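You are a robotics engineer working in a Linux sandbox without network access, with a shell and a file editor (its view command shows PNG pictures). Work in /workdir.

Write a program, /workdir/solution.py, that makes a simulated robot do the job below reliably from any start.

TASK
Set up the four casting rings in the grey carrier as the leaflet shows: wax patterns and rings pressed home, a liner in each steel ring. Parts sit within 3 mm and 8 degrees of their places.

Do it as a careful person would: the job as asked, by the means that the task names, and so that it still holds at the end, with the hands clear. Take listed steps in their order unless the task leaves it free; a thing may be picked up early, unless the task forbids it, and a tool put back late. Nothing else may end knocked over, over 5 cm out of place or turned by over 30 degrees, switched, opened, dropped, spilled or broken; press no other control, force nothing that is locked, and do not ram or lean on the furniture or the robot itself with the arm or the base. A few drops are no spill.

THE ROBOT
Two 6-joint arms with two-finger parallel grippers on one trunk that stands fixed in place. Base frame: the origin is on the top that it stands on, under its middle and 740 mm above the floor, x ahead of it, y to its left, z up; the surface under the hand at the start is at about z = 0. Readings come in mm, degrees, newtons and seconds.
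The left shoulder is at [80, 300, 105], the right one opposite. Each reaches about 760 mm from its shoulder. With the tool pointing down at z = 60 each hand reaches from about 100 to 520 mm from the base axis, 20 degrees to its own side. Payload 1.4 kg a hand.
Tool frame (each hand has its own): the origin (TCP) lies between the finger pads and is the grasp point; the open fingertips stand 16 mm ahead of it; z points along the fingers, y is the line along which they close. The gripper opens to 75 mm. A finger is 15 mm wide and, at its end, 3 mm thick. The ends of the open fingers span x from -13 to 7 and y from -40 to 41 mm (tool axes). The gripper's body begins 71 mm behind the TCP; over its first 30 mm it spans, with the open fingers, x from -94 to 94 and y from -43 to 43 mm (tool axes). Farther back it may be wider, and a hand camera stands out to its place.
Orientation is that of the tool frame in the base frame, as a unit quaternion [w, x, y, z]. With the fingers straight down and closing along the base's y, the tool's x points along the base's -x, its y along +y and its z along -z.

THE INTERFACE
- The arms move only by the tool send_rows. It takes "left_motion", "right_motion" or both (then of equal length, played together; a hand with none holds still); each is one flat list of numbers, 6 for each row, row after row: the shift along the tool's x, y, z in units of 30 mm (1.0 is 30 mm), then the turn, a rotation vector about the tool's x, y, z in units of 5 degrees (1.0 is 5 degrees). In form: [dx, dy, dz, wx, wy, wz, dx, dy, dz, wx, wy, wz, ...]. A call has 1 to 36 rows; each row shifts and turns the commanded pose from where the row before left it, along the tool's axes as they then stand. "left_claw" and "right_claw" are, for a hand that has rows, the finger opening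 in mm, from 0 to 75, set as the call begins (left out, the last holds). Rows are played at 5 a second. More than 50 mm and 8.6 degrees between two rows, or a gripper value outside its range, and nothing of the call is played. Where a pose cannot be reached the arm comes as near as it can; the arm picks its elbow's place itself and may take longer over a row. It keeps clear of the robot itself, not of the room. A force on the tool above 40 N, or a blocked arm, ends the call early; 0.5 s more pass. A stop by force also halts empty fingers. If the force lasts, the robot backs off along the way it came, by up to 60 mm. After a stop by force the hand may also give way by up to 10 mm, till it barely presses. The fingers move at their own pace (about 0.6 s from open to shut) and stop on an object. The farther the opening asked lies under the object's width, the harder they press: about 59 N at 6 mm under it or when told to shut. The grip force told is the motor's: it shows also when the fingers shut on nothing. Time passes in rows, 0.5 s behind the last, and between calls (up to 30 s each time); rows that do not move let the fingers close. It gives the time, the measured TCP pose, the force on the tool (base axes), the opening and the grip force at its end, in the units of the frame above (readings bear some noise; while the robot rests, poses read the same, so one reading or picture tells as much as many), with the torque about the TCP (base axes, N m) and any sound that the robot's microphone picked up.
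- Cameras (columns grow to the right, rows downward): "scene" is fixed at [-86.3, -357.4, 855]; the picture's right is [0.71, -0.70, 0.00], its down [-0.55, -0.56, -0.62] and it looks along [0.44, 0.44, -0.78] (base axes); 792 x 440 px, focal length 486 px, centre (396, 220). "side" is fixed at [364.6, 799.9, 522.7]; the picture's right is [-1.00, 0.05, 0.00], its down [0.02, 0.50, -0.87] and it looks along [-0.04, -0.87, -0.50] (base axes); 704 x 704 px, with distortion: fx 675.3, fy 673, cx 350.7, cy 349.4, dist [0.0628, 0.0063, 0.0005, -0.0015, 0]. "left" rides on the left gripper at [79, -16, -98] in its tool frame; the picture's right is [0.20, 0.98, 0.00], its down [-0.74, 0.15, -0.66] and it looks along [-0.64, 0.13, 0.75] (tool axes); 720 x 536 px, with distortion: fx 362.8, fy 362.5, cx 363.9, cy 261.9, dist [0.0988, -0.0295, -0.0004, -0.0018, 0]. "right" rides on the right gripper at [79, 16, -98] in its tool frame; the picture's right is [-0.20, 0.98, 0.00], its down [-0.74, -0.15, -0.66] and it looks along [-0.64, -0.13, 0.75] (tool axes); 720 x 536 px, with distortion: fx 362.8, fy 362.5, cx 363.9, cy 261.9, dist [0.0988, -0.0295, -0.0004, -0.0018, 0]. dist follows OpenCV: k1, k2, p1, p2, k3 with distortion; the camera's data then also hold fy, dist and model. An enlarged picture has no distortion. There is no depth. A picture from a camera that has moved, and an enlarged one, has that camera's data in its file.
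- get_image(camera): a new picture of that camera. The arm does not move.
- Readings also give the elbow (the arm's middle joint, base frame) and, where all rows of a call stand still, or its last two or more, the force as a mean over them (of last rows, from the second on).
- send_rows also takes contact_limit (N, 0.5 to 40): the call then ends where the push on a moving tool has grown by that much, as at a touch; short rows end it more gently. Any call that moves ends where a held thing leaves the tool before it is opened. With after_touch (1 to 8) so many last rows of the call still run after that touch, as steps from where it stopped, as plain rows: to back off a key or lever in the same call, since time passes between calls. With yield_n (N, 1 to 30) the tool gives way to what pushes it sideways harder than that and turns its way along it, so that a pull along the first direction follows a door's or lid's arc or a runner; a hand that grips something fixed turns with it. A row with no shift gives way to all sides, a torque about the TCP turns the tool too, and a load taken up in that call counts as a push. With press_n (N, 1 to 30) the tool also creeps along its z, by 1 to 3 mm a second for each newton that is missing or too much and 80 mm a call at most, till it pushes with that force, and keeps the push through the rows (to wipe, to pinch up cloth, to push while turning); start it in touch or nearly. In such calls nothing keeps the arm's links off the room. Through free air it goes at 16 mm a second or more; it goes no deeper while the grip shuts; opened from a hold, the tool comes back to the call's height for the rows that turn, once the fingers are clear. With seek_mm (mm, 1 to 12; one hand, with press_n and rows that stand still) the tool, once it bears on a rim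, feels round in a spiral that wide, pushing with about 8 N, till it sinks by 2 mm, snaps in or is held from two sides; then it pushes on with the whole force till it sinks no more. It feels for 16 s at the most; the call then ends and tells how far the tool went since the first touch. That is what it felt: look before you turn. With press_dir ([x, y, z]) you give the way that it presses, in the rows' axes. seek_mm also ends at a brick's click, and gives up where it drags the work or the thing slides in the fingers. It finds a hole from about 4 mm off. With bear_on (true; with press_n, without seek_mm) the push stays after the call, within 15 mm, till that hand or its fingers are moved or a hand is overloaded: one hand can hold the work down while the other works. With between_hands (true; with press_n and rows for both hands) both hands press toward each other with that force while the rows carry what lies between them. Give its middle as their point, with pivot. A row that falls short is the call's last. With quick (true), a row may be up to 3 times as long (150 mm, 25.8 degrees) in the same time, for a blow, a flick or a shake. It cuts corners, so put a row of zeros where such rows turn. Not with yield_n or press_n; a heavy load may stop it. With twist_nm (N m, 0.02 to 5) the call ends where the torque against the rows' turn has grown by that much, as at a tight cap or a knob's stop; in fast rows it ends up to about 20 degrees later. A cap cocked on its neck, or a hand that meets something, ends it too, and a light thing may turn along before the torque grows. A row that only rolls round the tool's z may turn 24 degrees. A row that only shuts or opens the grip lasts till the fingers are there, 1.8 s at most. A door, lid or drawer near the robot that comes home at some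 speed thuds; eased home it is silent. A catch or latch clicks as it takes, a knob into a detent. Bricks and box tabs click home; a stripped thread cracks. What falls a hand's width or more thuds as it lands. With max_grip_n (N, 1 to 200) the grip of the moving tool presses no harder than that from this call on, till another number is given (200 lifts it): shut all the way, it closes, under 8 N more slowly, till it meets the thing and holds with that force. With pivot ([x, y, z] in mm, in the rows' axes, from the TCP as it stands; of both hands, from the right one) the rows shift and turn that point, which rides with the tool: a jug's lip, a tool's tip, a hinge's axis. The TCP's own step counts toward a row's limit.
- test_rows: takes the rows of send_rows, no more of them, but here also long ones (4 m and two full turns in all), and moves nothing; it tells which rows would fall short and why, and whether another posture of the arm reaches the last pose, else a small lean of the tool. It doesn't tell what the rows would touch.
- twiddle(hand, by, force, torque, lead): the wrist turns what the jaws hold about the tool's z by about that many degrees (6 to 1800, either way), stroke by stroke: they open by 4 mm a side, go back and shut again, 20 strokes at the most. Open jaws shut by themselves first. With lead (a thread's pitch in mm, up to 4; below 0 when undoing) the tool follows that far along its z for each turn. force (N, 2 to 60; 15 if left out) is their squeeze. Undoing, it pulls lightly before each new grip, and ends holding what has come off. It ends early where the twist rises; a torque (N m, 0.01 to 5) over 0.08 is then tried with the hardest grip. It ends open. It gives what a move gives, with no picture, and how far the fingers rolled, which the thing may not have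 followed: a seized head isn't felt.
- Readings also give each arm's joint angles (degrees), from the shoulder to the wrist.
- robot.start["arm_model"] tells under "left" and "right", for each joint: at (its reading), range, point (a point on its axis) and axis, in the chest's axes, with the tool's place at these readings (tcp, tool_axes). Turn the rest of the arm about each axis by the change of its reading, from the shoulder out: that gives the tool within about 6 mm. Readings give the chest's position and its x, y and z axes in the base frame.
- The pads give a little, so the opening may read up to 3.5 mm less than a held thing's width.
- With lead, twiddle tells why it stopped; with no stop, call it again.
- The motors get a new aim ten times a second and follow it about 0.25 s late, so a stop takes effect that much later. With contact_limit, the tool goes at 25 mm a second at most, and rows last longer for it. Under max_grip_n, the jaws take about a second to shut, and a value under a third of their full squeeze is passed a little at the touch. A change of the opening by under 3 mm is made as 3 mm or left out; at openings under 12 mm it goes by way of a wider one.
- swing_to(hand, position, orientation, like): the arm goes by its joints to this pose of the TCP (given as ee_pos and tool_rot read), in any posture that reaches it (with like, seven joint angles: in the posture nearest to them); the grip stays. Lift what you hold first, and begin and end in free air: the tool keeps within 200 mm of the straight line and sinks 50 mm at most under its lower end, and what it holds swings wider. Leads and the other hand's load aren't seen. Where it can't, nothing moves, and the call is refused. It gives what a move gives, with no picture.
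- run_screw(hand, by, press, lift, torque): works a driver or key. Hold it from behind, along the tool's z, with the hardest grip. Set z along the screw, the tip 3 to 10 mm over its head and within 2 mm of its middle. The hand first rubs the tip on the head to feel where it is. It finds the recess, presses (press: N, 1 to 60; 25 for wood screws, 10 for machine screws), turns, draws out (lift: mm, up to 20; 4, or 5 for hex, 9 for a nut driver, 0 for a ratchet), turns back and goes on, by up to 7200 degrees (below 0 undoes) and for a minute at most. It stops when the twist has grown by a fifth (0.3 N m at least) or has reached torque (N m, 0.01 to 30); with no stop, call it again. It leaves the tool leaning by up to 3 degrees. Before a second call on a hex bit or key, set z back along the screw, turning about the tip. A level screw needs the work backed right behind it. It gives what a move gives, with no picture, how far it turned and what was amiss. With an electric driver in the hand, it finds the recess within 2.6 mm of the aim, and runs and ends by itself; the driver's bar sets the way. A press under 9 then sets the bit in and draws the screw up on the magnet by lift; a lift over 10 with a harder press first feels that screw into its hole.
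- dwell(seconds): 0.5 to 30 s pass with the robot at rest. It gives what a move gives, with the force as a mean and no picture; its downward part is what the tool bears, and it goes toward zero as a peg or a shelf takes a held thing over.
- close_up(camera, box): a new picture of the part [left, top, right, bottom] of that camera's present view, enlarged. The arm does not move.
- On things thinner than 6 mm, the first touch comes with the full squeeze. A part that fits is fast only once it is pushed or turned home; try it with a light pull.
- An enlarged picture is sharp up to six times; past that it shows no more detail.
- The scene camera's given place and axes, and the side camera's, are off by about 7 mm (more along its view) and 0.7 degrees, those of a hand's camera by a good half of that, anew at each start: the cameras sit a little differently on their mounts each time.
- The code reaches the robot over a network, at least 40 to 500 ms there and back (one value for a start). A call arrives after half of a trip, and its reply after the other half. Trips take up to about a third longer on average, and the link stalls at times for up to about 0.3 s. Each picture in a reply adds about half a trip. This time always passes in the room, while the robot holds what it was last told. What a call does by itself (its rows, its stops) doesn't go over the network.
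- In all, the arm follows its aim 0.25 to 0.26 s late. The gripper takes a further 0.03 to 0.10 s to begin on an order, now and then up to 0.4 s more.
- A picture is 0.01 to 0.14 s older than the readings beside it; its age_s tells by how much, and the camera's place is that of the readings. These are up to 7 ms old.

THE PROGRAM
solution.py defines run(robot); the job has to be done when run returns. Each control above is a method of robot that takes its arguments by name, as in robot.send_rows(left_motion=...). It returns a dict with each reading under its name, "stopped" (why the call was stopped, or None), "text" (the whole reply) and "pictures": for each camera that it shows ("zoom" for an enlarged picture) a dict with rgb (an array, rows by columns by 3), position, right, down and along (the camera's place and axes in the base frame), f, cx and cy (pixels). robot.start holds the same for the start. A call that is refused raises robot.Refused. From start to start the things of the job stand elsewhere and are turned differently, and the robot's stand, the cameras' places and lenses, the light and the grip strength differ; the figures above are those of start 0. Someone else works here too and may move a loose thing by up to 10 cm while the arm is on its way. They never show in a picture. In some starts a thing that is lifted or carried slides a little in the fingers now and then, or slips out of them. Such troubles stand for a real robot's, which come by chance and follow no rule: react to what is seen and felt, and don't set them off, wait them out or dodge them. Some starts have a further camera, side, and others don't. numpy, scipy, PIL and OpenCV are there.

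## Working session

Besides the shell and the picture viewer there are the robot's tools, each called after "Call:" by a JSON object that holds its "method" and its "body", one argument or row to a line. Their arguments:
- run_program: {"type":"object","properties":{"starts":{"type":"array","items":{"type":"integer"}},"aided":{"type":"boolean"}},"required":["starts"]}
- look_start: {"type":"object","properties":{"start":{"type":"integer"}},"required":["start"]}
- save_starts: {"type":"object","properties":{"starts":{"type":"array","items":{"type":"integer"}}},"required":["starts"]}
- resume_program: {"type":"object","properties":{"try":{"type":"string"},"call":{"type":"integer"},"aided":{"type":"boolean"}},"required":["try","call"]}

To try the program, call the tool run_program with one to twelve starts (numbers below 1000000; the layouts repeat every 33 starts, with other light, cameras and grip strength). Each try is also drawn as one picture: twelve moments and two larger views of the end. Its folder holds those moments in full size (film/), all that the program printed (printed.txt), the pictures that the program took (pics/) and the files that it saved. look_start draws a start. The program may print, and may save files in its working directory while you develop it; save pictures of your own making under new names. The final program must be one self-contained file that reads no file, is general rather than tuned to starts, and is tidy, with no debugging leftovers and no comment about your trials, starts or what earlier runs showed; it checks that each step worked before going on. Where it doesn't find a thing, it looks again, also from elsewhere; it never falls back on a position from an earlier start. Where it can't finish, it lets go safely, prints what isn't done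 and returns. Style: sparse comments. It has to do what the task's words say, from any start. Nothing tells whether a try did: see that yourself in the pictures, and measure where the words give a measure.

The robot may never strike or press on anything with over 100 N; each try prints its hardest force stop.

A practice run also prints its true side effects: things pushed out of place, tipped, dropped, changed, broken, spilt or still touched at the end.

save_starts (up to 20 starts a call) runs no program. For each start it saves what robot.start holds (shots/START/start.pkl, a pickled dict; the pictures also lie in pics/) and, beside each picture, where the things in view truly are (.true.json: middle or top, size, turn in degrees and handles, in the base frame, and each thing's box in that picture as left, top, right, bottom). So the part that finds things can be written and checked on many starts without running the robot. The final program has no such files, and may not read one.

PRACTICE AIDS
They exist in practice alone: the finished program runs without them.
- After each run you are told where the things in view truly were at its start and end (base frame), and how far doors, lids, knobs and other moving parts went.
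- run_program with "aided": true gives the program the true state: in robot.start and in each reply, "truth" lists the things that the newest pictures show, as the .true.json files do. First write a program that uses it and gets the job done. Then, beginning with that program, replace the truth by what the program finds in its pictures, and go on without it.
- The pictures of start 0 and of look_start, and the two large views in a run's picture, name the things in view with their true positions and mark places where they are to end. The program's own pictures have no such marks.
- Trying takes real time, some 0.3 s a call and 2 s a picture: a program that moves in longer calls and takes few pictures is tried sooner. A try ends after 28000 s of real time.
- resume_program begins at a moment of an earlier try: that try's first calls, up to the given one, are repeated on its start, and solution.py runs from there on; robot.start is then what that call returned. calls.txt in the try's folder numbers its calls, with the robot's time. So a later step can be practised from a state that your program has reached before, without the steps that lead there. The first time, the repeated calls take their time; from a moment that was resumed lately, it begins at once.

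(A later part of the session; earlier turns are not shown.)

```bash
cd /workdir; cut -c1-220 runs/046_start4036/log.txt | head -260
```

```text
[131] refused right hand would fall short: row 10, 11, 12 (row 10: the arm would meet the other arm; short by 9.0 mm and 7.0 degrees; no clear posture reaches the last pose from here; it does with the tool turned b [ 84.
[132] refused right hand would fall short: row 10, 11, 12 (row 10: the arm would meet the other arm; short by 9.0 mm and 7.0 degrees; no clear posture reaches the last pose from here; it does with the tool turned b [ 84.
[133] refused right hand would fall short: row 20 (row 20: the arm would meet the other arm; short by 18.0 mm and 6.0 degrees; no clear posture reaches the last pose from here; it does with the tool turned by [5.0, [ 84.
[149] found [('red sprue base', array([361.4, 300.2,  11.8]), 0), ('green sprue base', array([527.1, 484. ,  12.3]), 0), ('yellow sprue base', array([314.3, 484.4,  11.8]), 0), ('blue sprue base', array([180.3, 357. ,  1
[149] map [277.5 182.3]
[149] ===== red sprue base t=260 cpu=115 rss=490
[155] #1 inspect share 0.68 [362.2 300.6   9. ] 0.74 -2.3
[155] #2 around share 0.67 0.04 [362.1 300.4   9.2] 0.58 -2.04
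[155] #3 around share 0.20 0.04 [386.6 271.9  21.7] 0.86 10.35
[155] #4 around share 0.44 0.1 [363.5 299.5  14.2] 22.98 -4.32
[155] #5 around share 0.42 0.1 [361.2 302.2   1.9] 28.54 -18.04
[155] #6 around share 0.64 0.1 [360.8 300.1   3.5] 178.54 -7.68
[155] #7 around share 0.18 0.1 [391.7 269.8   4.3] 177.43 -6.96
[155] #8 around share 0.43 0.1 [362.5 301.1  11.6] 153.59 -3.3
[155] #9 around share 0.51 0.1 [361.4 300.3  -0.4] 149.3 -16.49
[155] #10 neighbour share 0.18 [352.8 283.4  19.9] 91.5
[155] plan red sprue base worth 18.5 left tilt 1 roll -0 False Grip(height=15.5, girth=np.float64(43.0), opening=np.float64(61.0), by=None) 0
[158] #11 pregrasp share 0.88
[166] grasp miss [ 0.3  0.4 -0.5  0.6 -0.6  1.2] 0.49
[168] width 13.5 43.0
[168] SETBACK red sprue base the grip missed it
[173] ===== red sprue base t=324 cpu=140 rss=490
[179] #12 inspect share 0.93 [360.4 301.7  10.5] 0.15 -0.6
[179] #13 neighbour share 0.20 [354.9 285.1  12.8] 80.6
[179] plan red sprue base worth 18.5 left tilt 0 roll -0 False Grip(height=15.5, girth=np.float64(43.0), opening=np.float64(61.0), by=None) 0
[182] #14 pregrasp share 0.86
[186] grasp miss [-0.4  0.2  0.1  0.1 -0.1  0.2] -0.15
[188] width 13.2 43.0
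[188] SETBACK red sprue base the grip missed it
[193] ===== green sprue base t=350 cpu=145 rss=490
[199] #15 inspect share 0.36 [531.9 489.8   4.8] 2.01 -7.04
[199] #16 around share 0.37 0.04 [532.  490.2   1.6] 12.02 -14.23
[199] #17 around share 0.21 0.04 [581.3 544.7  12.9] 11.15 -2.66
[199] #18 around share 0.27 0.1 [473.9 491.7  46.7] 25.11 26.38
[199] #19 around share 0.34 0.1 [495.1 480.7  54.2] 25.1 33.85
[199] #20 around share 0.12 0.1 [591.8 497.4  38. ] 25.14 17.64
[199] #21 around share 0.36 0.1 [530.3 489.4 -10.7] 168.43 -22.57
[199] #22 around share 0.21 0.1 [580.6 540.8   6.5] 174.48 -5.01
[199] #23 around share 0.27 0.1 [473.6 484.   42.8] 154.88 26.95
[199] #24 around share 0.34 0.1 [492.7 476.6  49.9] 154.88 34.11
[199] #25 around share 0.17 0.1 [587. 507.  33.] 153.55 16.7
[258] carrier [279.1 182.5] 0.62
[258] carrier [279.2 182.4] 0.62
[258] found [('green sprue base', array([523.3, 485.1,  12.4]), 0)]
[264] #26 inspect share 0.54 [527.6 486.5   9. ] 0.7 -2.32
[264] #27 around share 0.46 0.04 [527.6 486.4   9.1] 0.74 -2.26
[264] #28 around share 0.50 0.04 [527.5 486.6   8.9] 0.49 -2.3
[264] #29 around share 0.54 0.1 [527.5 487.   -5.5] 13.89 -22.05
[264] #30 around share 0.58 0.1 [525.6 486.6  14.4] 13.58 -2.03
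[264] #31 around share 0.33 0.1 [513.9 485.7  -0.8] 87.02 -25.89
[264] #32 around share 0.59 0.1 [527.5 486.2   4. ] 178.9 -7.07
[264] #33 around share 0.61 0.1 [527.3 486.2   4.1] 178.79 -7.01
[264] #34 around share 0.65 0.1 [527.3 484.8  -1.8] 157.5 -16.67
[264] #35 around share 0.52 0.1 [526.9 486.6  12.4] 154.56 -3.53
[264] #36 around share 0.43 0.1 [532.1 491.4  -2.6] 110.36 -27.7
[264] #37 neighbour share 0.21 [548.5 483.5  -1. ] 89.32
[264] plan green sprue base worth 14.0 left tilt 29 roll 0 False Grip(height=15.5, girth=np.float64(49.0), opening=np.float64(67.0), by=None) 0
[267] #38 pregrasp share 0.84
[272] grasp miss [ 1.4  0.2  0.8 -0.3  0.4 -0.5] -1.36
[274] width 45.4 49.0
[276] !! send_rows stopped in row 4 (left hand): the held thing left the tool; the commanded pose is now the measured one []
[276] short ["left joints allow a turn about the tool's z of: [60.0, -180.0]", 'stopped in row 4 (left hand): the held thing left the tool; the commanded pose is now the measured one'] [ 28.8  49.6 -40.1 -18.3 -23.4 -55.
[279] SETBACK green sprue base stopped in row 4 (left hand): the held thing left the tool; the commanded pose is now the measured one
[281] ===== green sprue base t=523 cpu=217 rss=514
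[287] #39 inspect share 0.69 [531.6 487.9   9.9] 0.91 -1.51
[287] #40 around share 0.71 0.04 [531.6 487.8  10. ] 0.94 -1.41
[287] #41 around share 0.68 0.04 [531.7 487.9  10.1] 1.19 -1.41
[287] #42 around share 0.69 0.1 [531.5 487.9   9.8] 0.92 -1.56
[287] #43 around share 0.35 0.1 [532.  486.   22.6] 147.7 4.48
[287] #44 around share 0.32 0.1 [544.4 496.5  -8.9] 83.15 -34.56
[287] #45 around share 0.75 0.1 [531.4 487.8   5.2] 179.16 -5.9
[287] #46 around share 0.66 0.1 [531.5 488.6   1.2] 176.44 -10.17
[287] #47 around share 0.64 0.1 [531.1 488.6   0.2] 171.39 -11.47
[287] #48 around share 0.45 0.1 [531.8 488.8  14.3] 31.43 -7.91
[287] #49 around share 0.34 0.1 [526.  487.1   0.5] 108.83 -24.63
[287] #50 neighbour share 0.15 [554.5 485.7  -0.5] 94.78
[287] plan green sprue base worth 14.0 left tilt 29 roll 0 False Grip(height=15.5, girth=np.float64(49.0), opening=np.float64(67.0), by=None) 0
[290] #51 pregrasp share 0.83
[298] grasp miss [1.6 0.6 1.1 0.3 0.  0.2] -1.69
[300] width 45.6 49.0
[303] #52 held share 0.75 [-1.7 -0.9  1.2  0.4 -0.1  0.8]
[303] fitting 15.0 tilt 29
[306] #53 anchor share 0.80 [-3.6 -0.9 -0.5]
[306] #54 held share 0.77 [-0.1  0.   0.1  1.2  0.   2.1]
[309] #55 anchor share 0.74 [-4.1  0.  -0.6]
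[309] #56 held share 0.74 [ 0.1  0.  -0.1  0.3  0.   0.3]
[309] off hover [-2.1 -1.8  2.2 -0.2  0.1  0. ]
[318] #57 anchor share 0.75 [-3.2 -0.5  0.4]
[318] #58 held share 0.76 [ 0.1 -0.  -0.2  0.1  0.1  0.2]
[318] off hover [-1.   0.6 -1.9  0.2  0.   0. ]
[321] lowered [ 1.3  2.  -5.4]
[322] #59 anchor share 0.75 [-2.5 -0.9  1.5]
[322] #60 held share 0.71 [ 0.  -0.2 -0.7  0.6 -0.3 -0.3]
[322] seen at [ 0.3  2.1 -5.9] 0.78
[328] #61 anchor share 0.80 [-0.7 -1.   0.9]
[328] #62 review share 0.88 [-0.   0.7 -0.2] 0.57 [88.3 88.5]
[328] ===== yellow sprue base t=616 cpu=254 rss=514
[334] #63 inspect share 0.91 [317.3 481.8  13.2] 0.46 1.94
[334] #64 neighbour share 0.27 [304.2 464.4   8.7] 73.83
[334] plan yellow sprue base worth 20.0 left tilt 0 roll -0 False Grip(height=15.5, girth=np.float64(54.0), opening=np.float64(72.0), by=None) 0
[337] #65 pregrasp share 0.85
[344] grasp miss [ 0.5 -0.2  0.  -0.1 -0.4 -1.5] -0.02
[346] width 50.2 54.0
[348] !! send_rows stopped in row 4 (left hand): the held thing left the tool; the commanded pose is now the measured one []
[348] short ["left joints allow a turn about the tool's z of: [60.0, -180.0]", 'stopped in row 4 (left hand): the held thing left the tool; the commanded pose is now the measured one'] [ 30.8  18.1   8.  -20.6   1.4 -52.
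[351] SETBACK yellow sprue base stopped in row 4 (left hand): the held thing left the tool; the commanded pose is now the measured one
[353] ===== yellow sprue base t=643 cpu=259 rss=514
[359] #66 inspect share 0.58 [319.7 480.4   7.8] 2.89 -4.59
[359] #67 around share 0.56 0.04 [319.  480.8   9. ] 3.07 -3.48
[359] #68 around share 0.62 0.04 [318.8 481.9   8.4] 2.44 -3.76
[359] #69 around share 0.54 0.1 [318.7 481.1   7.5] 3.65 -5.2
[359] #70 around share 0.39 0.1 [316.4 481.   20. ] 29.03 -2.71
[359] #71 around share 0.47 0.1 [323.2 489.7  -6.6] 122.57 -32.54
[359] #72 around share 0.58 0.1 [318.6 480.6   3.1] 177.05 -8.18
[359] #73 around share 0.64 0.1 [318.4 480.3   2.7] 179.62 -8.34
[359] #74 around share 0.65 0.1 [318.4 480.1   2.5] 179.42 -8.52
[359] #75 around share 0.48 0.1 [319.6 481.6   9.6] 148.34 -9.66
[359] #76 around share 0.43 0.1 [322.5 485.1  -2.1] 51.58 -30.13
[359] #77 neighbour share 0.24 [303.6 462.9   9. ] 69.85
[359] plan yellow sprue base worth 19.8 left tilt 2 roll 1 False Grip(height=15.5, girth=np.float64(54.0), opening=np.float64(72.0), by=None) 0
[362] #78 pregrasp share 0.87
[367] grasp miss [-0.2 -0.2 -0.2 -1.1  0.3 -4.3] 0.22
[369] width 32.1 54.0
[369] SETBACK yellow sprue base the grip missed it
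[374] ===== blue sprue base t=705 cpu=294 rss=514
[380] #79 inspect share 0.91 [183.3 352.2  11.4] 0.32 0.28
[380] #80 neighbour share 0.25 [192.4 321.6  11.3] 72.08
[380] plan blue sprue base worth 11.0 left tilt 0 roll -0 False Grip(height=15.5, girth=np.float64(59.0), opening=75, by=None) 0
[383] #81 pregrasp share 0.87
[386] grasp miss [ 0.9  0.9  0.3  0.2 -0.5  0.4] -0.28
[388] width 55.9 59.0
[390] !! send_rows stopped in row 4 (left hand): the held thing left the tool; the commanded pose is now the measured one []
[390] short ["left joints allow a turn about the tool's z of: [30.0, -80.0]", 'stopped in row 4 (left hand): the held thing left the tool; the commanded pose is now the measured one'] [ 34.3 -20.5  45.3 -19.7   1.1  33. 
[393] SETBACK blue sprue base stopped in row 4 (left hand): the held thing left the tool; the commanded pose is now the measured one
[395] ===== blue sprue base t=734 cpu=301 rss=514
[401] #82 inspect share 0.73 [183.8 353.2  10.7] 0.15 -0.34
[401] #83 neighbour share 0.22 [192.  328.2  10.9] 51.73
[401] plan blue sprue base worth 7.0 left tilt 15 roll -0 False Grip(height=15.5, girth=np.float64(59.0), opening=75, by=None) 0
[404] #84 pregrasp share 0.90
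[407] grasp miss [-0.5 -0.4 -0.7 -0.4 -0.3 -0.4] 0.52
[409] width 11.9 59.0
[409] SETBACK blue sprue base the grip missed it
[414] ===== red sprue base t=762 cpu=308 rss=514
[420] #85 inspect share 0.57 [360.6 300.2   6.4] 5.87 -6.7
[420] #86 around share 0.57 0.04 [359.5 300.1   4.8] 7.76 -8.95
[420] #87 around share 0.53 0.04 [360.3 300.7   7.4] 3.09 -4.79
[420] #88 around share 0.41 0.1 [358.9 299.7  15.4] 27.12 -4.23
[420] #89 around share 0.53 0.1 [362.9 302.    5.1] 13.25 -10.51
[420] #90 around share 0.31 0.1 [364.7 289.9   0.2] 89.24 -21.43
[420] #91 around share 0.55 0.1 [362.5 300.2  -0.3] 174.32 -11.76
[420] #92 around share 0.50 0.1 [361.2 299.5   1.4] 173.91 -10.15
[420] #93 around share 0.41 0.1 [360.4 301.7   9.4] 154.08 -5.41
[420] #94 around share 0.50 0.1 [360.6 301.   -3.4] 154.56 -18.01
[420] #95 around share 0.38 0.1 [362.4 306.1   0.6] 98.51 -21.5
[481] carrier [278.  179.9] 0.61
[481] carrier [277.6 179.9] 0.68
[481] found [('red sprue base', array([360.8, 299. ,  10.3]), 0)]
[487] #96 inspect share 0.70 [361.7 301.2   9.7] 2.29 -2.17
[487] #97 neighbour share 0.28 [355.5 286.8  14.4] 73.7
[487] plan red sprue base worth 18.4 left tilt 2 roll 1 False Grip(height=15.5, girth=np.float64(43.0), opening=np.float64(52.0), by=None) 0
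[490] #98 pregrasp share 0.86
[494] grasp miss [ 0.2  0.7  0.2 -0.1 -0.2 -0.9] -0.23
[496] width 40.5 43.0
[499] #99 held share 0.82 [-0.6 -1.  -0.3 -0.  -0.2  1.2]
[499] fitting 13.59 tilt 2
[502] #100 anchor share 0.77 [0.7 1.8 1.1]
[502] #101 held share 0.85 [ 0.  -0.   0.   0.2 -0.   3.5]
[505] #102 anchor share 0.73 [1.7 1.  0.6]
[505] #103 held share 0.82 [-0.   0.   0.   0.2  0.   0.6]
[505] off hover [ 0.6  0.8  3.1 -0.1  0.2  0. ]
[510] #104 anchor share 0.73 [1.7 1.1 0. ]
[510] #105 held share 0.83 [-0.   0.   0.  -0.  -0.   0.5]
[510] off hover [0.2 0.2 0.2 0.2 0.2 0. ]
[511] lowered [-0.5  0.3 -4.7]
[512] #106 anchor share 0.74 [1.9 1.  0.4]
[512] #107 held share 0.78 [ 0.2 -0.1 -0.3  0.1  0.2  0.1]
[512] seen at [-0.9  0.6 -4.8] 2.05
[518] #108 anchor share 0.73 [0.6 1.1 1.3]
[518] #109 review share 0.89 [ 0.5  1.1 -0.4] 0.47 [89.3 88.7]
[518] ===== yellow sprue base t=933 cpu=358 rss=514
[524] #110 inspect share 0.80 [314.4 490.7  11.4] 0.12 0.35
[524] #111 neighbour share 0.19 [299.3 462.2   7.8] 77.57
[524] plan yellow sprue base worth 16.2 left tilt 0 roll 0 False Grip(height=15.5, girth=np.float64(54.0), opening=np.float64(72.0), by=None) 0
[527] #112 pregrasp share 0.87
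[532] grasp miss [ 0.9 -1.2  0.7  0.1  0.4 -2.4] -0.68
[534] width 13.5 54.0
[534] SETBACK yellow sprue base the grip missed it
[539] ===== yellow sprue base t=960 cpu=364 rss=514
[545] #113 inspect share 0.95 [313.7 490.   12.6] 0.45 1.37
[545] #114 neighbour share 0.26 [304.5 467.4   3. ] 65.21
[545] plan yellow sprue base worth 13.8 left tilt 30 roll 0 False Grip(height=15.5, girth=np.float64(54.0), opening=np.float64(63.0), by=None) 0
[548] #115 pregrasp share 0.81
[554] grasp miss [ 0.7 -0.5 -0.6  0.3  0.3  0.8] 0.18
[556] width 47.5 54.0
[558] !! send_rows stopped in row 4 (left hand): the held thing left the tool; the commanded pose is now the measured one []
[558] short ["left joints allow a turn about the tool's z of: [200.0, -40.0]", 'stopped in row 4 (left hand): the held thing left the tool; the commanded pose is now the measured one'] [ 29.8   7.   21.7 -32.4  29.8  73.
[561] SETBACK yellow sprue base stopped in row 4 (left hand): the held thing left the tool; the commanded pose is now the measured one
[563] ===== blue sprue base t=989 cpu=371 rss=514
[569] #116 inspect share 0.64 [180.3 352.4   7.6] 2.12 -4.48
[569] #117 around share 0.60 0.04 [181.4 351.8   7.7] 2.02 -4.3
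[569] #118 around share 0.67 0.04 [180.5 352.7   7. ] 2.21 -5.11
[569] #119 around share 0.61 0.1 [181.5 351.5   8.1] 1.7 -3.8
[569] #120 around share 0.60 0.1 [180.  352.    2.6] 154.51 -15.47
[569] #121 around share 0.30 0.1 [161.5 362.5   1.4] 70.86 -30.06
[569] #122 around share 0.60 0.1 [180.3 352.7   2.3] 174.31 -9.2
[569] #123 around share 0.65 0.1 [179.5 353.1   1.3] 177.48 -9.89
[569] #124 around share 0.58 0.1 [179.7 353.4   3.3] 176.43 -7.98
[569] #125 around share 0.45 0.1 [181.4 352.2  13.4] 23.26 -8.36
[569] #126 around share 0.20 0.1 [154.5 362.1  -3.5] 105.19 -33.54
[569] #127 neighbour share 0.23 [187.6 328.6   4.5] 75.71
[569] plan blue sprue base worth 4.7 left tilt 13 roll 0 False Grip(height=15.5, girth=np.float64(59.0), opening=75, by=None) 0
[572] #128 pregrasp share 0.57
[575] grasp miss [-1.   0.1  0.4  0.  -0.4  0.1] -0.65
[577] width 54.0 59.0
[580] #129 held share 0.78 [ 0.4 -1.1 -1.6  1.   1.5 -0.4]
[580] fitting 10.83 tilt 14
[583] #130 anchor share 0.70 [1.6 1.9 0.8]
[583] #131 held share 0.81 [ 0.1 -0.1 -0.2 -0.3  0.4 -0.1]
[586] #132 anchor share 0.67 [2.3 3.3 1.9]
[586] #133 held share 0.81 [-0.   0.   0.   0.2 -0.1 -0.2]
[586] off hover [-2.  -3.5  0.4  0.1 -0.5  0. ]
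[592] #134 anchor share 0.69 [1.9 3.3 1.1]
[592] #135 held share 0.81 [-0.  -0.   0.  -0.   0.  -0.1]
[592] off hover [ 0.2 -0.   0.4 -0.9 -0.5  0. ]
[594] lowered [-1.2  1.9 -4.8]
[595] #136 anchor share 0.70 [2.2 3.2 2.5]
[595] #137 held share 0.83 [-0.2  0.   0.2  0.4  1.2 -0.7]
[595] seen at [-1.6  1.9 -6.5] 1.82
[601] #138 anchor share 0.70 [2.7 2.1 0.9]
[601] #139 review share 0.89 [-1.1  0.3 -0.2] 0.56 [88.9 89.1]
[601] ===== yellow sprue base t=1091 cpu=413 rss=514
[607] #140 inspect share 0.85 [314.4 494.3  12. ] 0.33 0.83
[607] #141 neighbour share 0.19 [305.4 468.2   6.4] 75.08
[607] plan yellow sprue base worth 14.3 left tilt 0 roll -0 False Grip(height=15.5, girth=np.float64(54.0), opening=np.float64(72.0), by=None) 0
[610] #142 pregrasp share 0.87
[615] grasp miss [ 0.3 -0.4 -0.4 -0.2 -0.4 -3.6] 0.45
[617] width 13.0 54.0
[617] SETBACK yellow sprue base the grip missed it
[622] ===== yellow sprue base t=1121 cpu=419 rss=514
[628] #143 inspect share 0.74 [313.  496.6  11. ] 0.65 -0.35
[628] #144 neighbour share 0.17 [307.6 467.4   2.1] 71.85
[628] plan yellow sprue base worth 13.5 left tilt 15 roll 1 False Grip(height=15.5, girth=np.float64(54.0), opening=np.float64(72.0), by=None) 0
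[631] #145 pregrasp share 0.90
[637] grasp miss [ 0.1 -0.  -0.2 -0.4 -0.1 -1. ] 0.17
[639] width 31.3 54.0
[639] SETBACK yellow sprue base the grip missed it
[644] ===== yellow sprue base t=1152 cpu=424 rss=514
[650] #146 inspect share 0.56 [323.5 493.7   9.4] 0.06 -1.59
[650] #147 around share 0.60 0.04 [323.3 493.2   9.6] 0.41 -1.6
[650] #148 around share 0.61 0.04 [323.  493.6  10.5] 2.01 -1.42
[650] #149 around share 0.58 0.1 [323.3 493.3   9.6] 0.05 -1.42
[650] #150 around share 0.41 0.1 [324.6 492.9  15.7] 26.35 -6.18
[650] #151 around share 0.48 0.1 [328.5 494.3  -9.1] 28.48 -31.65
[650] #152 around share 0.67 0.1 [321.9 494.9   5.7] 179.15 -5.35
[650] #153 around share 0.62 0.1 [322.3 493.1   4.6] 175.16 -6.83
[650] #154 around share 0.63 0.1 [323.4 494.4   1.9] 168.9 -9.93
[650] #155 around share 0.47 0.1 [322.5 493.5   8.4] 162.37 -5.54
[650] #156 around share 0.58 0.1 [327.  494.3  -4. ] 144.4 -24.58
[709] carrier [277.2 181.4] 0.63
[709] carrier [277.  184.2] 0.62
```

```bash
cd /workdir && cat src/c_view.py; sed -n 1,184p src/a_geometry.py | head -0
```

```text
# ---------------------------------------------------------------- pictures

TABLE_CHROMA = np.array([-.23, -.09])
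HUES = {name: k + 1 for k, name in enumerate(('red', 'yellow', 'green', 'blue', 'table', 'grey'))}


class View:
    """An undistorted picture from a hand camera, whole or enlarged around a point."""

    def __init__(self, arm, others, point=None, half=None):
        self.arm, self.q, self.strain, self.width = arm, arm.q.copy(), arm.aim - arm.q, arm.width
        self.others = others
        self.update()
        picture = arm.call('close_up', camera=arm.name, box=self.box(point, half))['pictures']['zoom']
        self.rgb, self.f, self.centre = picture['rgb'], picture['f'], np.array([picture['cx'], picture['cy']])
        self.cache = {}

    def box(self, point, half):
        lens = self.arm.lens
        size = np.array(lens['rgb'].shape[1::-1])
        if point is None:
            return [0, 0, *size.tolist()]
        p = apply(inv(self.pose), point)
        ray = p[:2] / p[2]
        r2 = min(ray @ ray, 1.5)
        middle = ray * (1 + lens['dist'][0] * r2 + lens['dist'][1] * r2 ** 2) * lens['f'] + [lens['cx'], lens['cy']]
        extent = size * np.clip(2 * half * lens['f'] / p[2] / size[1], 1 / 6, 1)
        corner = np.clip(middle - extent / 2, 0, size - extent)
        return [int(v) for v in (*corner, *(corner + extent))]

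    def update(self):
        self.pose = self.arm.tool_at(self.q, self.strain) @ self.arm.lens_pose()

    def shifted(self, by):
        view = copy.copy(self)
        view.pose = shift(*by) @ self.pose
        return view

    @property
    def eye(self):
        return self.pose[:3, 3]

    def project(self, points):
        p = (points - self.eye) @ self.pose[:3, :3]
        return p[..., :2] / np.maximum(p[..., 2:], 1e-3) * self.f + self.centre

    def rays(self, pixels):
        xy = (np.asarray(pixels, float) - self.centre) / self.f
        return np.concatenate([xy, np.ones_like(xy[..., :1])], -1) @ self.pose[:3, :3].T

    def on_plane(self, pixels, z):
        rays = self.rays(pixels)
        return self.eye + rays * (z - self.eye[2]) / np.minimum(rays[..., 2:], -1e-3)

    def sample(self, image, pixels):
        size = np.array(self.rgb.shape[1::-1])
        x, y = np.moveaxis(np.clip((pixels + .5) * image.shape[1] / size[0], 0,
                                   np.array(image.shape[1::-1]) - 1).astype(int), -1, 0)
        return image[y, x]

    def cached(self, key, make):
        if key not in self.cache:
            self.cache[key] = make()
        return self.cache[key]

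    def robot_depth(self):
        """For each pixel, the distance from which on the robot hides things."""
        def make():
            height, width = self.rgb.shape[:2]
            rays = unit(self.rays(grid(np.arange(1.5, height, 4), np.arange(1.5, width, 4))[:, ::-1]))
            hand = np.vstack([finger_balls(np.vstack([FINGER_FILLING, FINGER[12:]]), self.width), BODY])
            hand = place_balls(self.pose @ inv(self.arm.lens_pose()), hand)
            image = hits(self.eye, rays, np.vstack([hand, self.others]) * [1, 1, 1, 1.12] + [0, 0, 0, .8])
            image = image.reshape(-1, len(np.arange(1.5, width, 4)))
            image[[0, -1]] = image[:, [0, -1]] = 0
            return image
        return self.cached('depth', make)

    def shows(self, points):
        return self.sample(self.robot_depth(), self.project(points)) > length(points - self.eye)

    def chroma(self):
        """Log ratios of red and blue to green."""
        level = np.log(cv2.GaussianBlur(self.rgb.astype(np.float32), (0, 0), .8) + 3)
        return level[..., ::2] - level[..., 1:2]

    def hues(self):
        def make():
            u, v = np.moveaxis(self.chroma() - self.arm.cast, -1, 0)
            tests = [(u > .42) & (v > -.4), (v < -.42) & (u > -.15) & (u < .45), (u < -.42) & (v < -.19),
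                     (u < -.17) & (v > .2), np.hypot(u - TABLE_CHROMA[0], v - TABLE_CHROMA[1]) < .085,
                     np.hypot(u, v) < .3]
            return np.uint8(np.select(tests, list(HUES.values())) * (self.rgb.max(-1) > 22))
        return self.cached('hues', make)

    def colour(self, name):
        return np.uint8(self.hues() == HUES[name])

    def has_colour(self, name, points):
        return self.sample(self.hues(), self.project(points)) == HUES[name]

    def tint(self, colour, pixels):
        """How much an edge at each pixel counts for a thing of this colour, if one is given."""
        if colour is None:
            return np.ones(pixels.shape[:-1])
        return self.sample(self.cached(colour, lambda: cv2.dilate(self.colour(colour), np.ones((7, 7)))), pixels) * .5 + .5

    def edges(self, blur):
        """Edge direction (as a doubled angle) and saturated strength, at a scale in pixels."""
        scale = max(1, 2 ** int(round(np.log2(blur / 1.3))))

        def make():
            small = cv2.resize(self.rgb, None, fx=1 / scale, fy=1 / scale, interpolation=cv2.INTER_AREA)
            level = np.log(cv2.GaussianBlur(small.astype(np.float32), (0, 0), 1.1) + 20)
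            gy, gx = np.gradient(level, axis=(0, 1))
            xx, xy, yy = (gx * gx).sum(-1), (gx * gy).sum(-1), (gy * gy).sum(-1)
            return np.float16(np.stack([xx - yy, 2 * xy], -1) / (xx + yy + .035 ** 2)[..., None])
        return self.cached(scale, make)

    def normals(self, points, tangents):
        pixels = self.project(points)
        return pixels, unit(self.project(points + .1 * tangents) - pixels)[..., ::-1] * [1, -1]

    def agreement(self, points, tangents, slack, colour=None):
        """From -1 to 1, whether an edge runs along each tangent within about slack mm."""
        pixels, n = self.normals(points, tangents)
        field = self.sample(self.edges(slack * self.f / length(points.reshape(-1, 3).mean(0) - self.eye)), pixels)
        along = field[..., 0] * (n[..., 0] ** 2 - n[..., 1] ** 2) + field[..., 1] * 2 * n[..., 0] * n[..., 1]
        return along * self.shows(points) * self.tint(colour, pixels)

    def nearest_edges(self, pixels, normals, window):
        """Along each normal, the offset to the best edge within a window, and whether there is one."""
        blur = np.clip(window / 4, .6, 3)
        t = np.arange(-np.ceil(window + 2 * blur), np.ceil(window + 2 * blur) + .1, .5)
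        image = self.rgb.astype(np.float32)
        along = normals[:, ::-1] * [1, -1]
        profile = 0
        for aside in (-1.5, 0, 1.5):
            at = (pixels[:, None] + aside * along[:, None] + t[:, None] * normals[:, None]).astype(np.float32)
            profile = profile + cv2.remap(image, at, None, cv2.INTER_LINEAR, borderMode=cv2.BORDER_REPLICATE) / 3
        slope = length(ndimage.gaussian_filter1d(profile, 2 * blur, axis=1, order=1)) * 2
        slope /= profile.mean((1, 2))[:, None] + 30
        a, b, c = slope[:, :-2], slope[:, 1:-1], slope[:, 2:]
        worth = np.sqrt(b) * (b > a) * (b >= c) * (b > .018) * np.maximum(1 - (t[1:-1] / window) ** 2, 0)
        rows, k = np.arange(len(pixels)), worth.argmax(1)
        a, b, c = a[rows, k], b[rows, k], c[rows, k]
        return t[k + 1] + .25 * (a - c) / np.minimum(a - 2 * b + c, -1e-9), worth[rows, k] > 0


def look_poses(arm, point, distances, count, tilts=(-45, 30)):
    """Random joint angles from which the camera sees a point above its fingers."""
    T = tool_pose(np.zeros(3), rng.uniform(-np.pi, np.pi, count), rng.uniform(*tilts, count) * DEG,
                  rng.uniform(-20, 20, count) * DEG)
    camera = T @ arm.lens_pose()
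    ray = unit(np.c_[rng.uniform(-.5, .5, count), rng.uniform(-.45, -.25, count), np.ones(count)])
    ray = (camera[:, :3, :3] @ ray[..., None])[..., 0]
    T[:, :3, 3] = point - ray * rng.uniform(*distances, (count, 1)) - camera[:, :3, 3]
    q = arm.joints_for(T)
    return q[arm.slack(q) > 4 * DEG]


def hits(eye, rays, balls):
    """How far each ray goes before it passes through a ball."""
    along = np.float32(rays) @ np.float32(balls[:, :3] - eye).T
    least = np.sqrt(np.maximum(length(balls[:, :3] - eye) ** 2 - balls[:, 3] ** 2, 400), dtype=np.float32)
    return np.where(along > least, along, np.float32(1e6)).min(-1)


def blocked(eye, points, balls):
    return hits(eye, unit(points - eye), balls) < length(points - eye)
```

```bash
cd /workdir && cat src/d_things.py
```

```text
# ---------------------------------------------------------------- the things on the table

def tube(radius, wall, height):
    return Shape(circles=[(0, 0, z, r) for r in (radius, radius - wall) for z in (height, 0)],
                 walls=[(radius, 0, radius, height)], solids=[(radius - wall, radius, 0, height)])


def sprue_base(radius):
    return Shape(circles=[(0, 0, 17, radius), (0, 0, 22, 5.6), (0, 0, 0, radius), (0, 0, 17, radius - 2.5),
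                          (0, 0, 22, 3.55)], walls=[(radius, 0, radius, 17), (11, 4.7, 5.6, 22)],
                 solids=[(radius - 2.5, radius, 0, 17), (0, radius, 0, 4.7), (0, 5.6, 0, 22), (0, 8, 0, 14)])


def wax_pattern(colour, count, spread):
    """A stem with a ball, and large and small crowns in turn around it."""
    crowns = [(turn(Z, k * 2 * np.pi / count) @ shift(spread, 0, 32.7),
               np.array([(4.5, 5, 3.1), (3.3, 4.3, 3.1)][k % 2]), 3.3) for k in range(count)]
    shape = Shape(circles=[(0, 0, .2, 1.2)], walls=[(2, 1.5, 2, 17)], solids=[(0, 1.2, .2, 2), (0, 2, 1.5, 19)],
                  lumps=crowns + [(shift(z=21.2), np.array([3.9, 3.9, 4.1]), 1.9)], colour=colour)
    shape.radius, shape.height, shape.crowns = 5 + .77 * spread, 36, np.array([T[:3, 3] for T, _, _ in crowns])
    shape.balls = np.array([(0, 0, z, 2) for z in (2, 6, 10, 14)] + [(0, 0, 21, 4)]
                           + [(*crown, 4.5) for crown in shape.crowns])
    return shape


class Part:
    def __init__(self, kind, pocket, name, colour, shape, rests):
        """rests lists the poses in which the part can lie on the table, with its middle over the origin."""
        self.kind, self.pocket, self.name, self.colour, self.shape = kind, pocket, name, colour, shape
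        self.rests, self.pose, self.guesses, self.tried = rests, None, [], []
        self.placed = self.snapped = self.doubted = self.missed = self.done = False
        self.tries = self.fumbles = self.presses = self.cleared = 0
        self.trouble = 'an earlier step is not done'
        self.soft, self.snaps = kind != 'pattern' and 'steel' not in name, kind in ('pattern', 'ring')
        self.give = .06 if 'steel' in name else {'base': .2, 'pattern': .65, 'ring': .4, 'liner': .12}[kind]
        self.middle, self.squash = shape.height / 2 * UP, np.eye(4)

    @property
    def centre(self):
        return apply(self.pose, self.middle)

    @property
    def underside(self):
        return self.lowest(self.pose)

    @property
    def overturned(self):
        """Whether the part has to be tipped before a hand can set it in."""
        return lean(self.pose) > {'base': 40, 'pattern': 100}.get(self.kind, 180) * DEG

    def lowest(self, pose):
        """The height of the lowest point at each pose."""
        if self.kind == 'pattern':
            return (apply(pose, self.shape.balls[:, :3])[..., 2] - self.shape.balls[:, 3]).min(-1)
        _, outer, bottom, top = self.shape.solids.T
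        rise, sine = pose[..., 2, 2:3], np.sin(lean(pose))[..., None]
        return pose[..., 2, 3] + (np.minimum(rise * bottom, rise * top) - outer * sine).min(-1)

    def distance(self, points):
        p = apply(inv(self.pose), points.reshape(-1, 3)).reshape(points.shape)
        if self.kind == 'pattern':
            return (length(p[..., None, :] - self.shape.balls[:, :3]) - self.shape.balls[:, 3]).min(-1)
        height = 18 if self.kind == 'base' else self.shape.height
        return slab_distance(length(p[..., :2]) - self.shape.radius, abs(p[..., 2] - height / 2) - height / 2)

    def shows_colour(self, views):
        """Whether the part's outline runs along its own colour or, for a grey part, not along that of a silicone ring."""
        outlines = [view.project(apply(self.pose, visible_outline(view, self.shape, self.pose, 2.)[0])) for view in views]

        def share(colour):
            tints = [view.tint(colour, pixels) for view, pixels in zip(views, outlines)]
            return 2 * np.concatenate([[.75], *tints]).mean() - 1

        return max(share('green'), share('yellow')) < .4 if self.colour == 'grey' else share(self.colour) > .6

    def is_gone(self, views):
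        """Whether pictures show bare table where the part was."""
        if self.kind == 'pattern':
            points = apply(self.pose, grid([-3, 0, 3], [-3, 0, 3], [21, 31]))
        else:
            points = apply(self.pose @ turn(Z, np.arange(6) * np.pi / 3), grid([self.shape.radius - 4], [0], [4, 13]))
        empty, seen = emptiness(views, points.reshape(-1, 3))
        return empty.sum() > .8 * seen.sum()

    def hides(self, eye, points):
        rays = unit(eye - points)
        along = ((self.centre - points) * rays).sum(-1)
        hidden = length(points + np.maximum(along, 0)[:, None] * rays - self.centre) < 42
        steps = np.maximum(along[hidden, None] + np.arange(-40, 40, 1.2), 1.5)
        marched = apply(inv(self.pose), (points[hidden, None] + rays[hidden, None] * steps[..., None]).reshape(-1, 3))
        hidden[hidden] = self.shape.contains(marched, .4).reshape(steps.shape).any(-1)
        return hidden


class Carrier:
    name = 'carrier'
    shape = Shape(circles=DISCS.circles + [(*POCKETS[c], 14, BASE_RADII[c] + .75) for c in COLOURS],
                  lines=[((75 * s, -60, 14), (75 * s, 60, 14)) for s in (-1, 1)]
                  + [((-62, 73 * s, 14), (62, 73 * s, 14)) for s in (-1, 1)])

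    def __init__(self, pose):
        self.pose = pose

    def distance(self, points):
        p = apply(inv(self.pose), points.reshape(-1, 3)).reshape(points.shape)
        return slab_distance(abs(p[..., 0]) - 75, abs(p[..., 1]) - 73, p[..., 2] - 14)

    def hides(self, eye, points):
        return self.distance(points) < 1


def slab_distance(*gaps):
    gaps = np.stack(gaps, -1)
    return length(np.maximum(gaps, 0)) + np.minimum(gaps.max(-1), 0)


def parts_list():
    """The parts in the order of the leaflet's steps."""
    def lying(height, tilt, middle):
        return shift(z=height) @ turn(Y, tilt * DEG) @ shift(z=-middle)

    parts = [Part('base', c, c + ' sprue base', c, sprue_base(BASE_RADII[c]), [np.eye(4)]) for c in COLOURS]
    parts += [Part('pattern', c, c + ' wax pattern', c, wax_pattern(c, count, spread),
                   [lying(floor + 1.7 + 18 * np.cos(tilt * DEG), tilt, 18) for floor in (0, 11)])
              for c, count, spread, tilt in zip(COLOURS, (1, 2, 3, 4), (0, 6.2, 7.7, 9.3), (87, 87, 77, 72))]
    for kind, pocket, name, colour, radius, wall, height in [
            ('ring', 'red', 'small steel ring', 'grey', 17, 1.5, 54),
            ('ring', 'green', 'green silicone ring', 'green', 20, 2.9, 54),
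            ('ring', 'yellow', 'yellow silicone ring', 'yellow', 22.5, 2.9, 54),
            ('ring', 'blue', 'large steel ring', 'grey', 25, 1.5, 54),
            ('liner', 'red', 'small ring liner', 'grey', 14.7, 1.5, 50),
            ('liner', 'blue', 'large ring liner', 'grey', 22.7, 1.5, 50)]:
        parts.append(Part(kind, pocket, name, colour, tube(radius, wall, height),
                          [np.eye(4), lying(radius, 90, height / 2)]))
    return parts


def mean_over_views(views, points, judge):
    """The mean of judge(view, selection) over the views that show each point."""
    total, count = np.zeros(len(points)), np.zeros(len(points))
    for view in views:
        weight = view.shows(points) * np.clip(2.4 - length(points - view.eye) / 250, 0, 1)
        if weight.any():
            total[weight > 0] += weight[weight > 0] * judge(view, weight > 0)
            count += weight
    return total / (count + .7)


def colour_score(views, colour, points):
    return mean_over_views(views, points, lambda view, k: view.has_colour(colour, points[k]))


def likeness(views, part, T, slack):
    """How well the pictures agree with a part at each of many poses that may be slack mm off."""
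    def sides(view, k, z, aside):
        across = unit(np.cross(T[k, :3, 2], T[k, :3, 3] - view.eye))
        return apply(T[k], z[:, None] * UP) + aside[:, None] * across[:, None]

    def rims(view, k):
        out, along = spokes(12)
        r, _, _, top = part.shape.walls[0]
        points = apply(T[k], np.vstack([r * out + z * UP for _, _, z, r in part.shape.circles[:2]]))
        points = np.hstack([points, sides(view, k, *grid(np.array([.2, .5, .8]) * top, [-r, r]).T)])
        tangents = np.vstack([along, along, [UP] * 6]) @ np.swapaxes(T[k, :3, :3], 1, 2)
        return view.agreement(points, tangents, slack).mean(-1)

    def stem(view, k):
        z, aside, worth = np.array([(2, 0, 2), (6, 0, 1), (10, 0, 1), (14, 0, 1), (18, 0, 1), (21, 2, 1), (21, -2, 1),
                                    (26, 0, 1), (-3.5, 0, -2)]
                                   + [(z, aside, -1.2) for z in (1, 7, 13) for aside in (-4.5, 4.5)]).T
        return view.has_colour(part.colour, sides(view, k, z, aside)) @ worth / 9

    if len(T) > 6000:
        return np.concatenate([likeness(views, part, half, slack) for half in np.array_split(T, 2)])
    return mean_over_views(views, apply(T, part.middle / 2), stem if part.kind == 'pattern' else rims)


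def peaks(scores, points, count):
    """The indices of the best scores that lie apart from each other."""
    scores, found = scores.copy(), []
    while len(found) < count and (scores > .12).any():
        found.append(scores.argmax())
        scores[length(points - points[found[-1]]) < 15] = 0
    return found


def candidates(views, part, places, middle):
    """The likeliest resting poses of a part over some places, each with a score that falls far from a middle."""
    found = []
    for rest in part.rests:
        upright = lean(rest) == 0
        probe = apply(rest, part.middle) + (UP * 8 if part.kind == 'base' else 0)
        kept = places if upright and part.colour == 'grey' else \
            places[colour_score(views, part.colour, places + probe) > (.5 if part.colour == 'grey' else .3)]
        turns = turn(Z, np.arange(0, 1 if upright else 360 if part.kind == 'pattern' else 180, 9) * DEG) @ rest
        scores = np.array([likeness(views, part, shift(*kept.T) @ T, 2) for T in turns])
        remoteness = np.maximum(length(kept - middle) - 300, 0) / 1500
        for k in peaks(scores.max(0) - remoteness, kept, 4):
            score, T = scores[:, k].max(), shift(*kept[k]) @ turns[scores[:, k].argmax()]
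            if part.kind != 'pattern':
                centre = apply(T, part.middle)
                near = sorted((v for v in views if v.shows(centre)), key=lambda view: length(view.eye - centre))[:7]
                T = fit(near, part.shape, T, shift(*centre), [4, 4, 1, .02, .02, .15], (4, 3, 2, 1.5), 3.)[0]
                score = support(near, part.shape, T, 1)
            found.append((score - remoteness[k], T))
    return found


def best_spin(views, part, T, screens=()):
    """The pose turned about the part's own axis so that its crowns agree with the pictures."""
    poses = T @ turn(Z, np.arange(0, 360 if part.kind == 'pattern' else 1, 10) * DEG)
    return max(poses, key=lambda pose: support(views, part.shape, pose, 1.3, screens))


def anywhere(views, part, point):
    """Rough poses of a part that may lie any way round near a point."""
    places = point * [1, 1, 0] + rng.uniform([-65, -65, 2], [65, 65, 62], (150000, 3))
    if part.colour != 'grey':
        places = places[colour_score(views, part.colour, places) > .5]
    if len(places) < 5:
        return []
    poses = shift(*rng.choice(places, 120000).T)
    poses[:, :3, :3] = Rotation.from_quat(rng.normal(size=(len(poses), 4))).as_matrix()
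    centring = shift(*-part.middle)
    poses = poses[np.argsort(-likeness(views, part, poses @ centring, 4))[:400]]
    for slack in (4, 3, 2, 1.5):
        trials = poses[:, None] @ twist(rng.normal(size=(40, 6)) * [.6, .6, .6, .025, .025, 0] * slack)
        scores = likeness(views, part, trials.reshape(-1, 4, 4) @ centring, slack).reshape(len(poses), -1)
        poses = trials[np.arange(len(poses)), scores.argmax(1)]
    return [poses[k] @ centring for k in peaks(scores.max(1), poses[:, :3, 3], 3)]


def measure(views, part, pose, screens):
    """Finds a part from a rough pose in pictures whose cameras are a little off. Gives its pose and a score."""
    def refine(views, T, scale, slack):
        T = best_spin(views, part, T, screens)
        return search(views, part.shape, T, shift(*apply(T, part.middle)), spread * scale, screens, slack, 1.)

    tilt = .2 if part.kind == 'pattern' else .06
    x, pivot, spread = np.zeros(6), shift(*apply(pose, part.middle)), np.array([4, 4, 3, tilt, tilt, .2])
    for scale in (1, .6, .3):
        trials = x + rng.normal(size=(1200, 6)) * scale
        scores = likeness(views, part, nudged(pose, trials * spread, pivot), 2.5 * scale) - .008 * (trials ** 2).sum(-1)
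        x = trials[np.argsort(-scores)[:8]].mean(0)
    pose = nudged(pose, x * spread, pivot)
    poses, scores = zip(*[refine([view], pose, .6, 2.) for view in views])
    seen = apply(np.array(poses), part.middle)
    rays = unit(seen - [view.eye for view in views])
    across = np.eye(3) - .97 * rays[:, :, None] * rays[:, None, :]
    centre = np.linalg.solve(across.sum(0), np.einsum('vij,vj->i', across, seen))
    gaps = np.einsum('vij,vj->vi', across, centre - seen)
    views = [view.shifted(gap) for view, gap in zip(views, gaps)]
    best = np.argmax(scores)
    pose, score = refine(views, shift(*centre - seen[best]) @ poses[best], .3, 1.)
    if part.kind in ('ring', 'liner') and lean(pose) > 90 * DEG:
        pose = pose @ shift(z=part.shape.height) @ turn(X, np.pi)
    return pose, min(score, min(scores) + .12) - .04 * max(0, length(gaps).max() - 3)


class Leaflet:
    WIDTH, HEIGHT, LEAN = 420, 265, .53

    def __init__(self, pose):
        self.pose = pose

    def distance(self, points):
        x, y, z = np.moveaxis(apply(inv(self.pose), points.reshape(-1, 3)).reshape(points.shape), -1, 0)
        return slab_distance((self.LEAN * z - x) / np.hypot(1, self.LEAN), abs(y) - self.WIDTH / 2, z - self.HEIGHT) - 3


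def emptiness(views, points):
    """For each point, how many pictures show bare table through it, and how many show it at all."""
    empty, seen = np.zeros((2, len(points)))
    for view in views:
        near = np.flatnonzero(abs(points - view.eye)[:, :2].max(-1) < 520)
        pixels = view.project(points[near])
        shown = view.sample(view.robot_depth(), pixels) > 1e5
        table = cv2.erode(view.colour('table'), np.ones((3, 3))) > 0
        empty[near] += shown & view.sample(table, pixels)
        seen[near] += shown
    return empty, seen


def footprint_scores(views, poses, inside, outside):
    """For each pose of a footprint, how well the table is covered inside it and bare outside."""
    low, high = poses[:, :2, 3].min(0) - 240, poses[:, :2, 3].max(0) + 240
    xs, ys = (np.arange(a, b, 2.) for a, b in zip(low, high))
    empty, seen = emptiness(views, grid(xs, ys, [0.]))
    covered = (np.clip(1 - 6 * empty / (seen + .1), -1, 1) * (seen > 0)).reshape(len(xs), -1)
    return sum(sign * ndimage.map_coordinates(covered, ((apply(poses, point)[:, :2] - low) / 2).T, order=0)
               for points, sign in ((inside, 1), (outside, -1)) for point in points)


def find_leaflets(views):
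    half = Leaflet.WIDTH / 2
    inside = np.vstack([grid([3, 30], np.linspace(3 - half, half - 3, 12), [0]),
                        grid([10, 20, 40, 60, 80], [3 - half, half - 3], [0])])
    outside = np.vstack([grid([-3, -8], np.linspace(-half, half, 12), [0]),
                         grid([10, 20, 40], [-3 - half, half + 3], [0])])
    x, y, yaw = grid(np.arange(420, 620, 3), np.arange(-700, 750, 4), np.arange(-15, 16) * DEG).T
    poses, leaflets = shift(x, y) @ turn(Z, yaw), []
    scores = footprint_scores(views, poses, inside, outside)
    while scores.max() > 15:
        k = scores.argmax()
        leaflets.append(Leaflet(poses[k]))
        scores[abs(y - y[k]) < Leaflet.WIDTH] = 0
    return leaflets


def track_carrier(views, last):
    """The carrier's rough pose, somewhere around its last one."""
    x, y, yaw = grid(np.arange(-130, 131, 2.5), np.arange(-130, 131, 2.5), np.arange(-30, 31, 2) * DEG).T
    poses, along = shift(x, y) @ last @ turn(Z, yaw), np.linspace(-58, 58, 9)
    inside, outside = (np.vstack([grid([-75 - gap, 75 + gap], along, [0]), grid(along, [-73 - gap, 73 + gap], [0])])
                       for gap in (-2, 4))
    scores = footprint_scores(views, poses, inside, outside)
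    x, y, yaw = (v[scores > scores.max() - 1.5].mean() for v in (x, y, yaw))
    return shift(x, y) @ last @ turn(Z, yaw)


class Clutter:
    """Whatever else stands on the table: the space that no picture shows to be empty."""
    STEP, CORNER = 5., np.array([-60., -520., 2.])

    def __init__(self, views):
        shape = (146, 270, 22)
        points = self.CORNER + self.STEP * grid(*map(np.arange, shape))
        empty, seen = (a.reshape(shape) for a in emptiness(views, points))
        solid, points = empty < np.clip(.25 * seen, .5, 3.5), points.reshape(*shape, 3)
        solid[..., 3:] = np.logical_and.accumulate(solid[..., 3:], -1)
        self.ground, self.bare = points[..., 0, :] * [1, 1, 0], ~solid[..., 0]
        self.table = ndimage.binary_closing(np.pad(self.bare, 10), iterations=9)[10:-10, 10:-10]
        crowded = (self.ground[..., 1] < -100) & (self.ground[..., 0] > 130)
        self.height = (solid * points[..., 2]).max(-1) * (self.table | crowded)
        self.height = np.where(self.ground[..., 0] < 130, np.minimum(self.height, 5), self.height)
        self.explain([])

    def explain(self, things):
        """Takes known things off the map."""
        for thing in things:
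            margin = 8 if isinstance(thing, Part) else 18
            self.height *= np.minimum(*(thing.distance(self.ground + z * UP) for z in (4, 15))) > margin
        blobs = ndimage.label(ndimage.binary_opening(self.height > 0, np.ones((3, 3))))[0]
        large = (blobs > 0) & (np.bincount(blobs.ravel())[blobs] > 30)
        self.height = ndimage.grey_opening(self.height, (2, 2)) * ndimage.binary_dilation(large)
        self.field = ndimage.distance_transform_edt(np.arange(40) * self.STEP > self.height[..., None] - 1) * self.STEP

    def carve(self, views):
        """Lowers the map where closer pictures show bare table through it."""
        taken = self.height > 0
        levels = self.CORNER[2] + self.STEP * np.arange(22)
        empty, _ = emptiness(views, (self.ground[taken][:, None] + levels[:, None] * UP).reshape(-1, 3))
        self.height[taken] = (levels * (empty.reshape(-1, 22) == 0) * (levels <= self.height[taken][:, None])).max(-1)
        self.explain([])

    def cells(self, points):
        return np.moveaxis((points - self.CORNER) / self.STEP, -1, 0)

    def on_table(self, points):
        return ndimage.map_coordinates(self.table, self.cells(points)[:2], order=0)

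    def distance(self, points):
        return ndimage.map_coordinates(self.field, self.cells(points), order=1, mode='nearest') - self.STEP / 2
```

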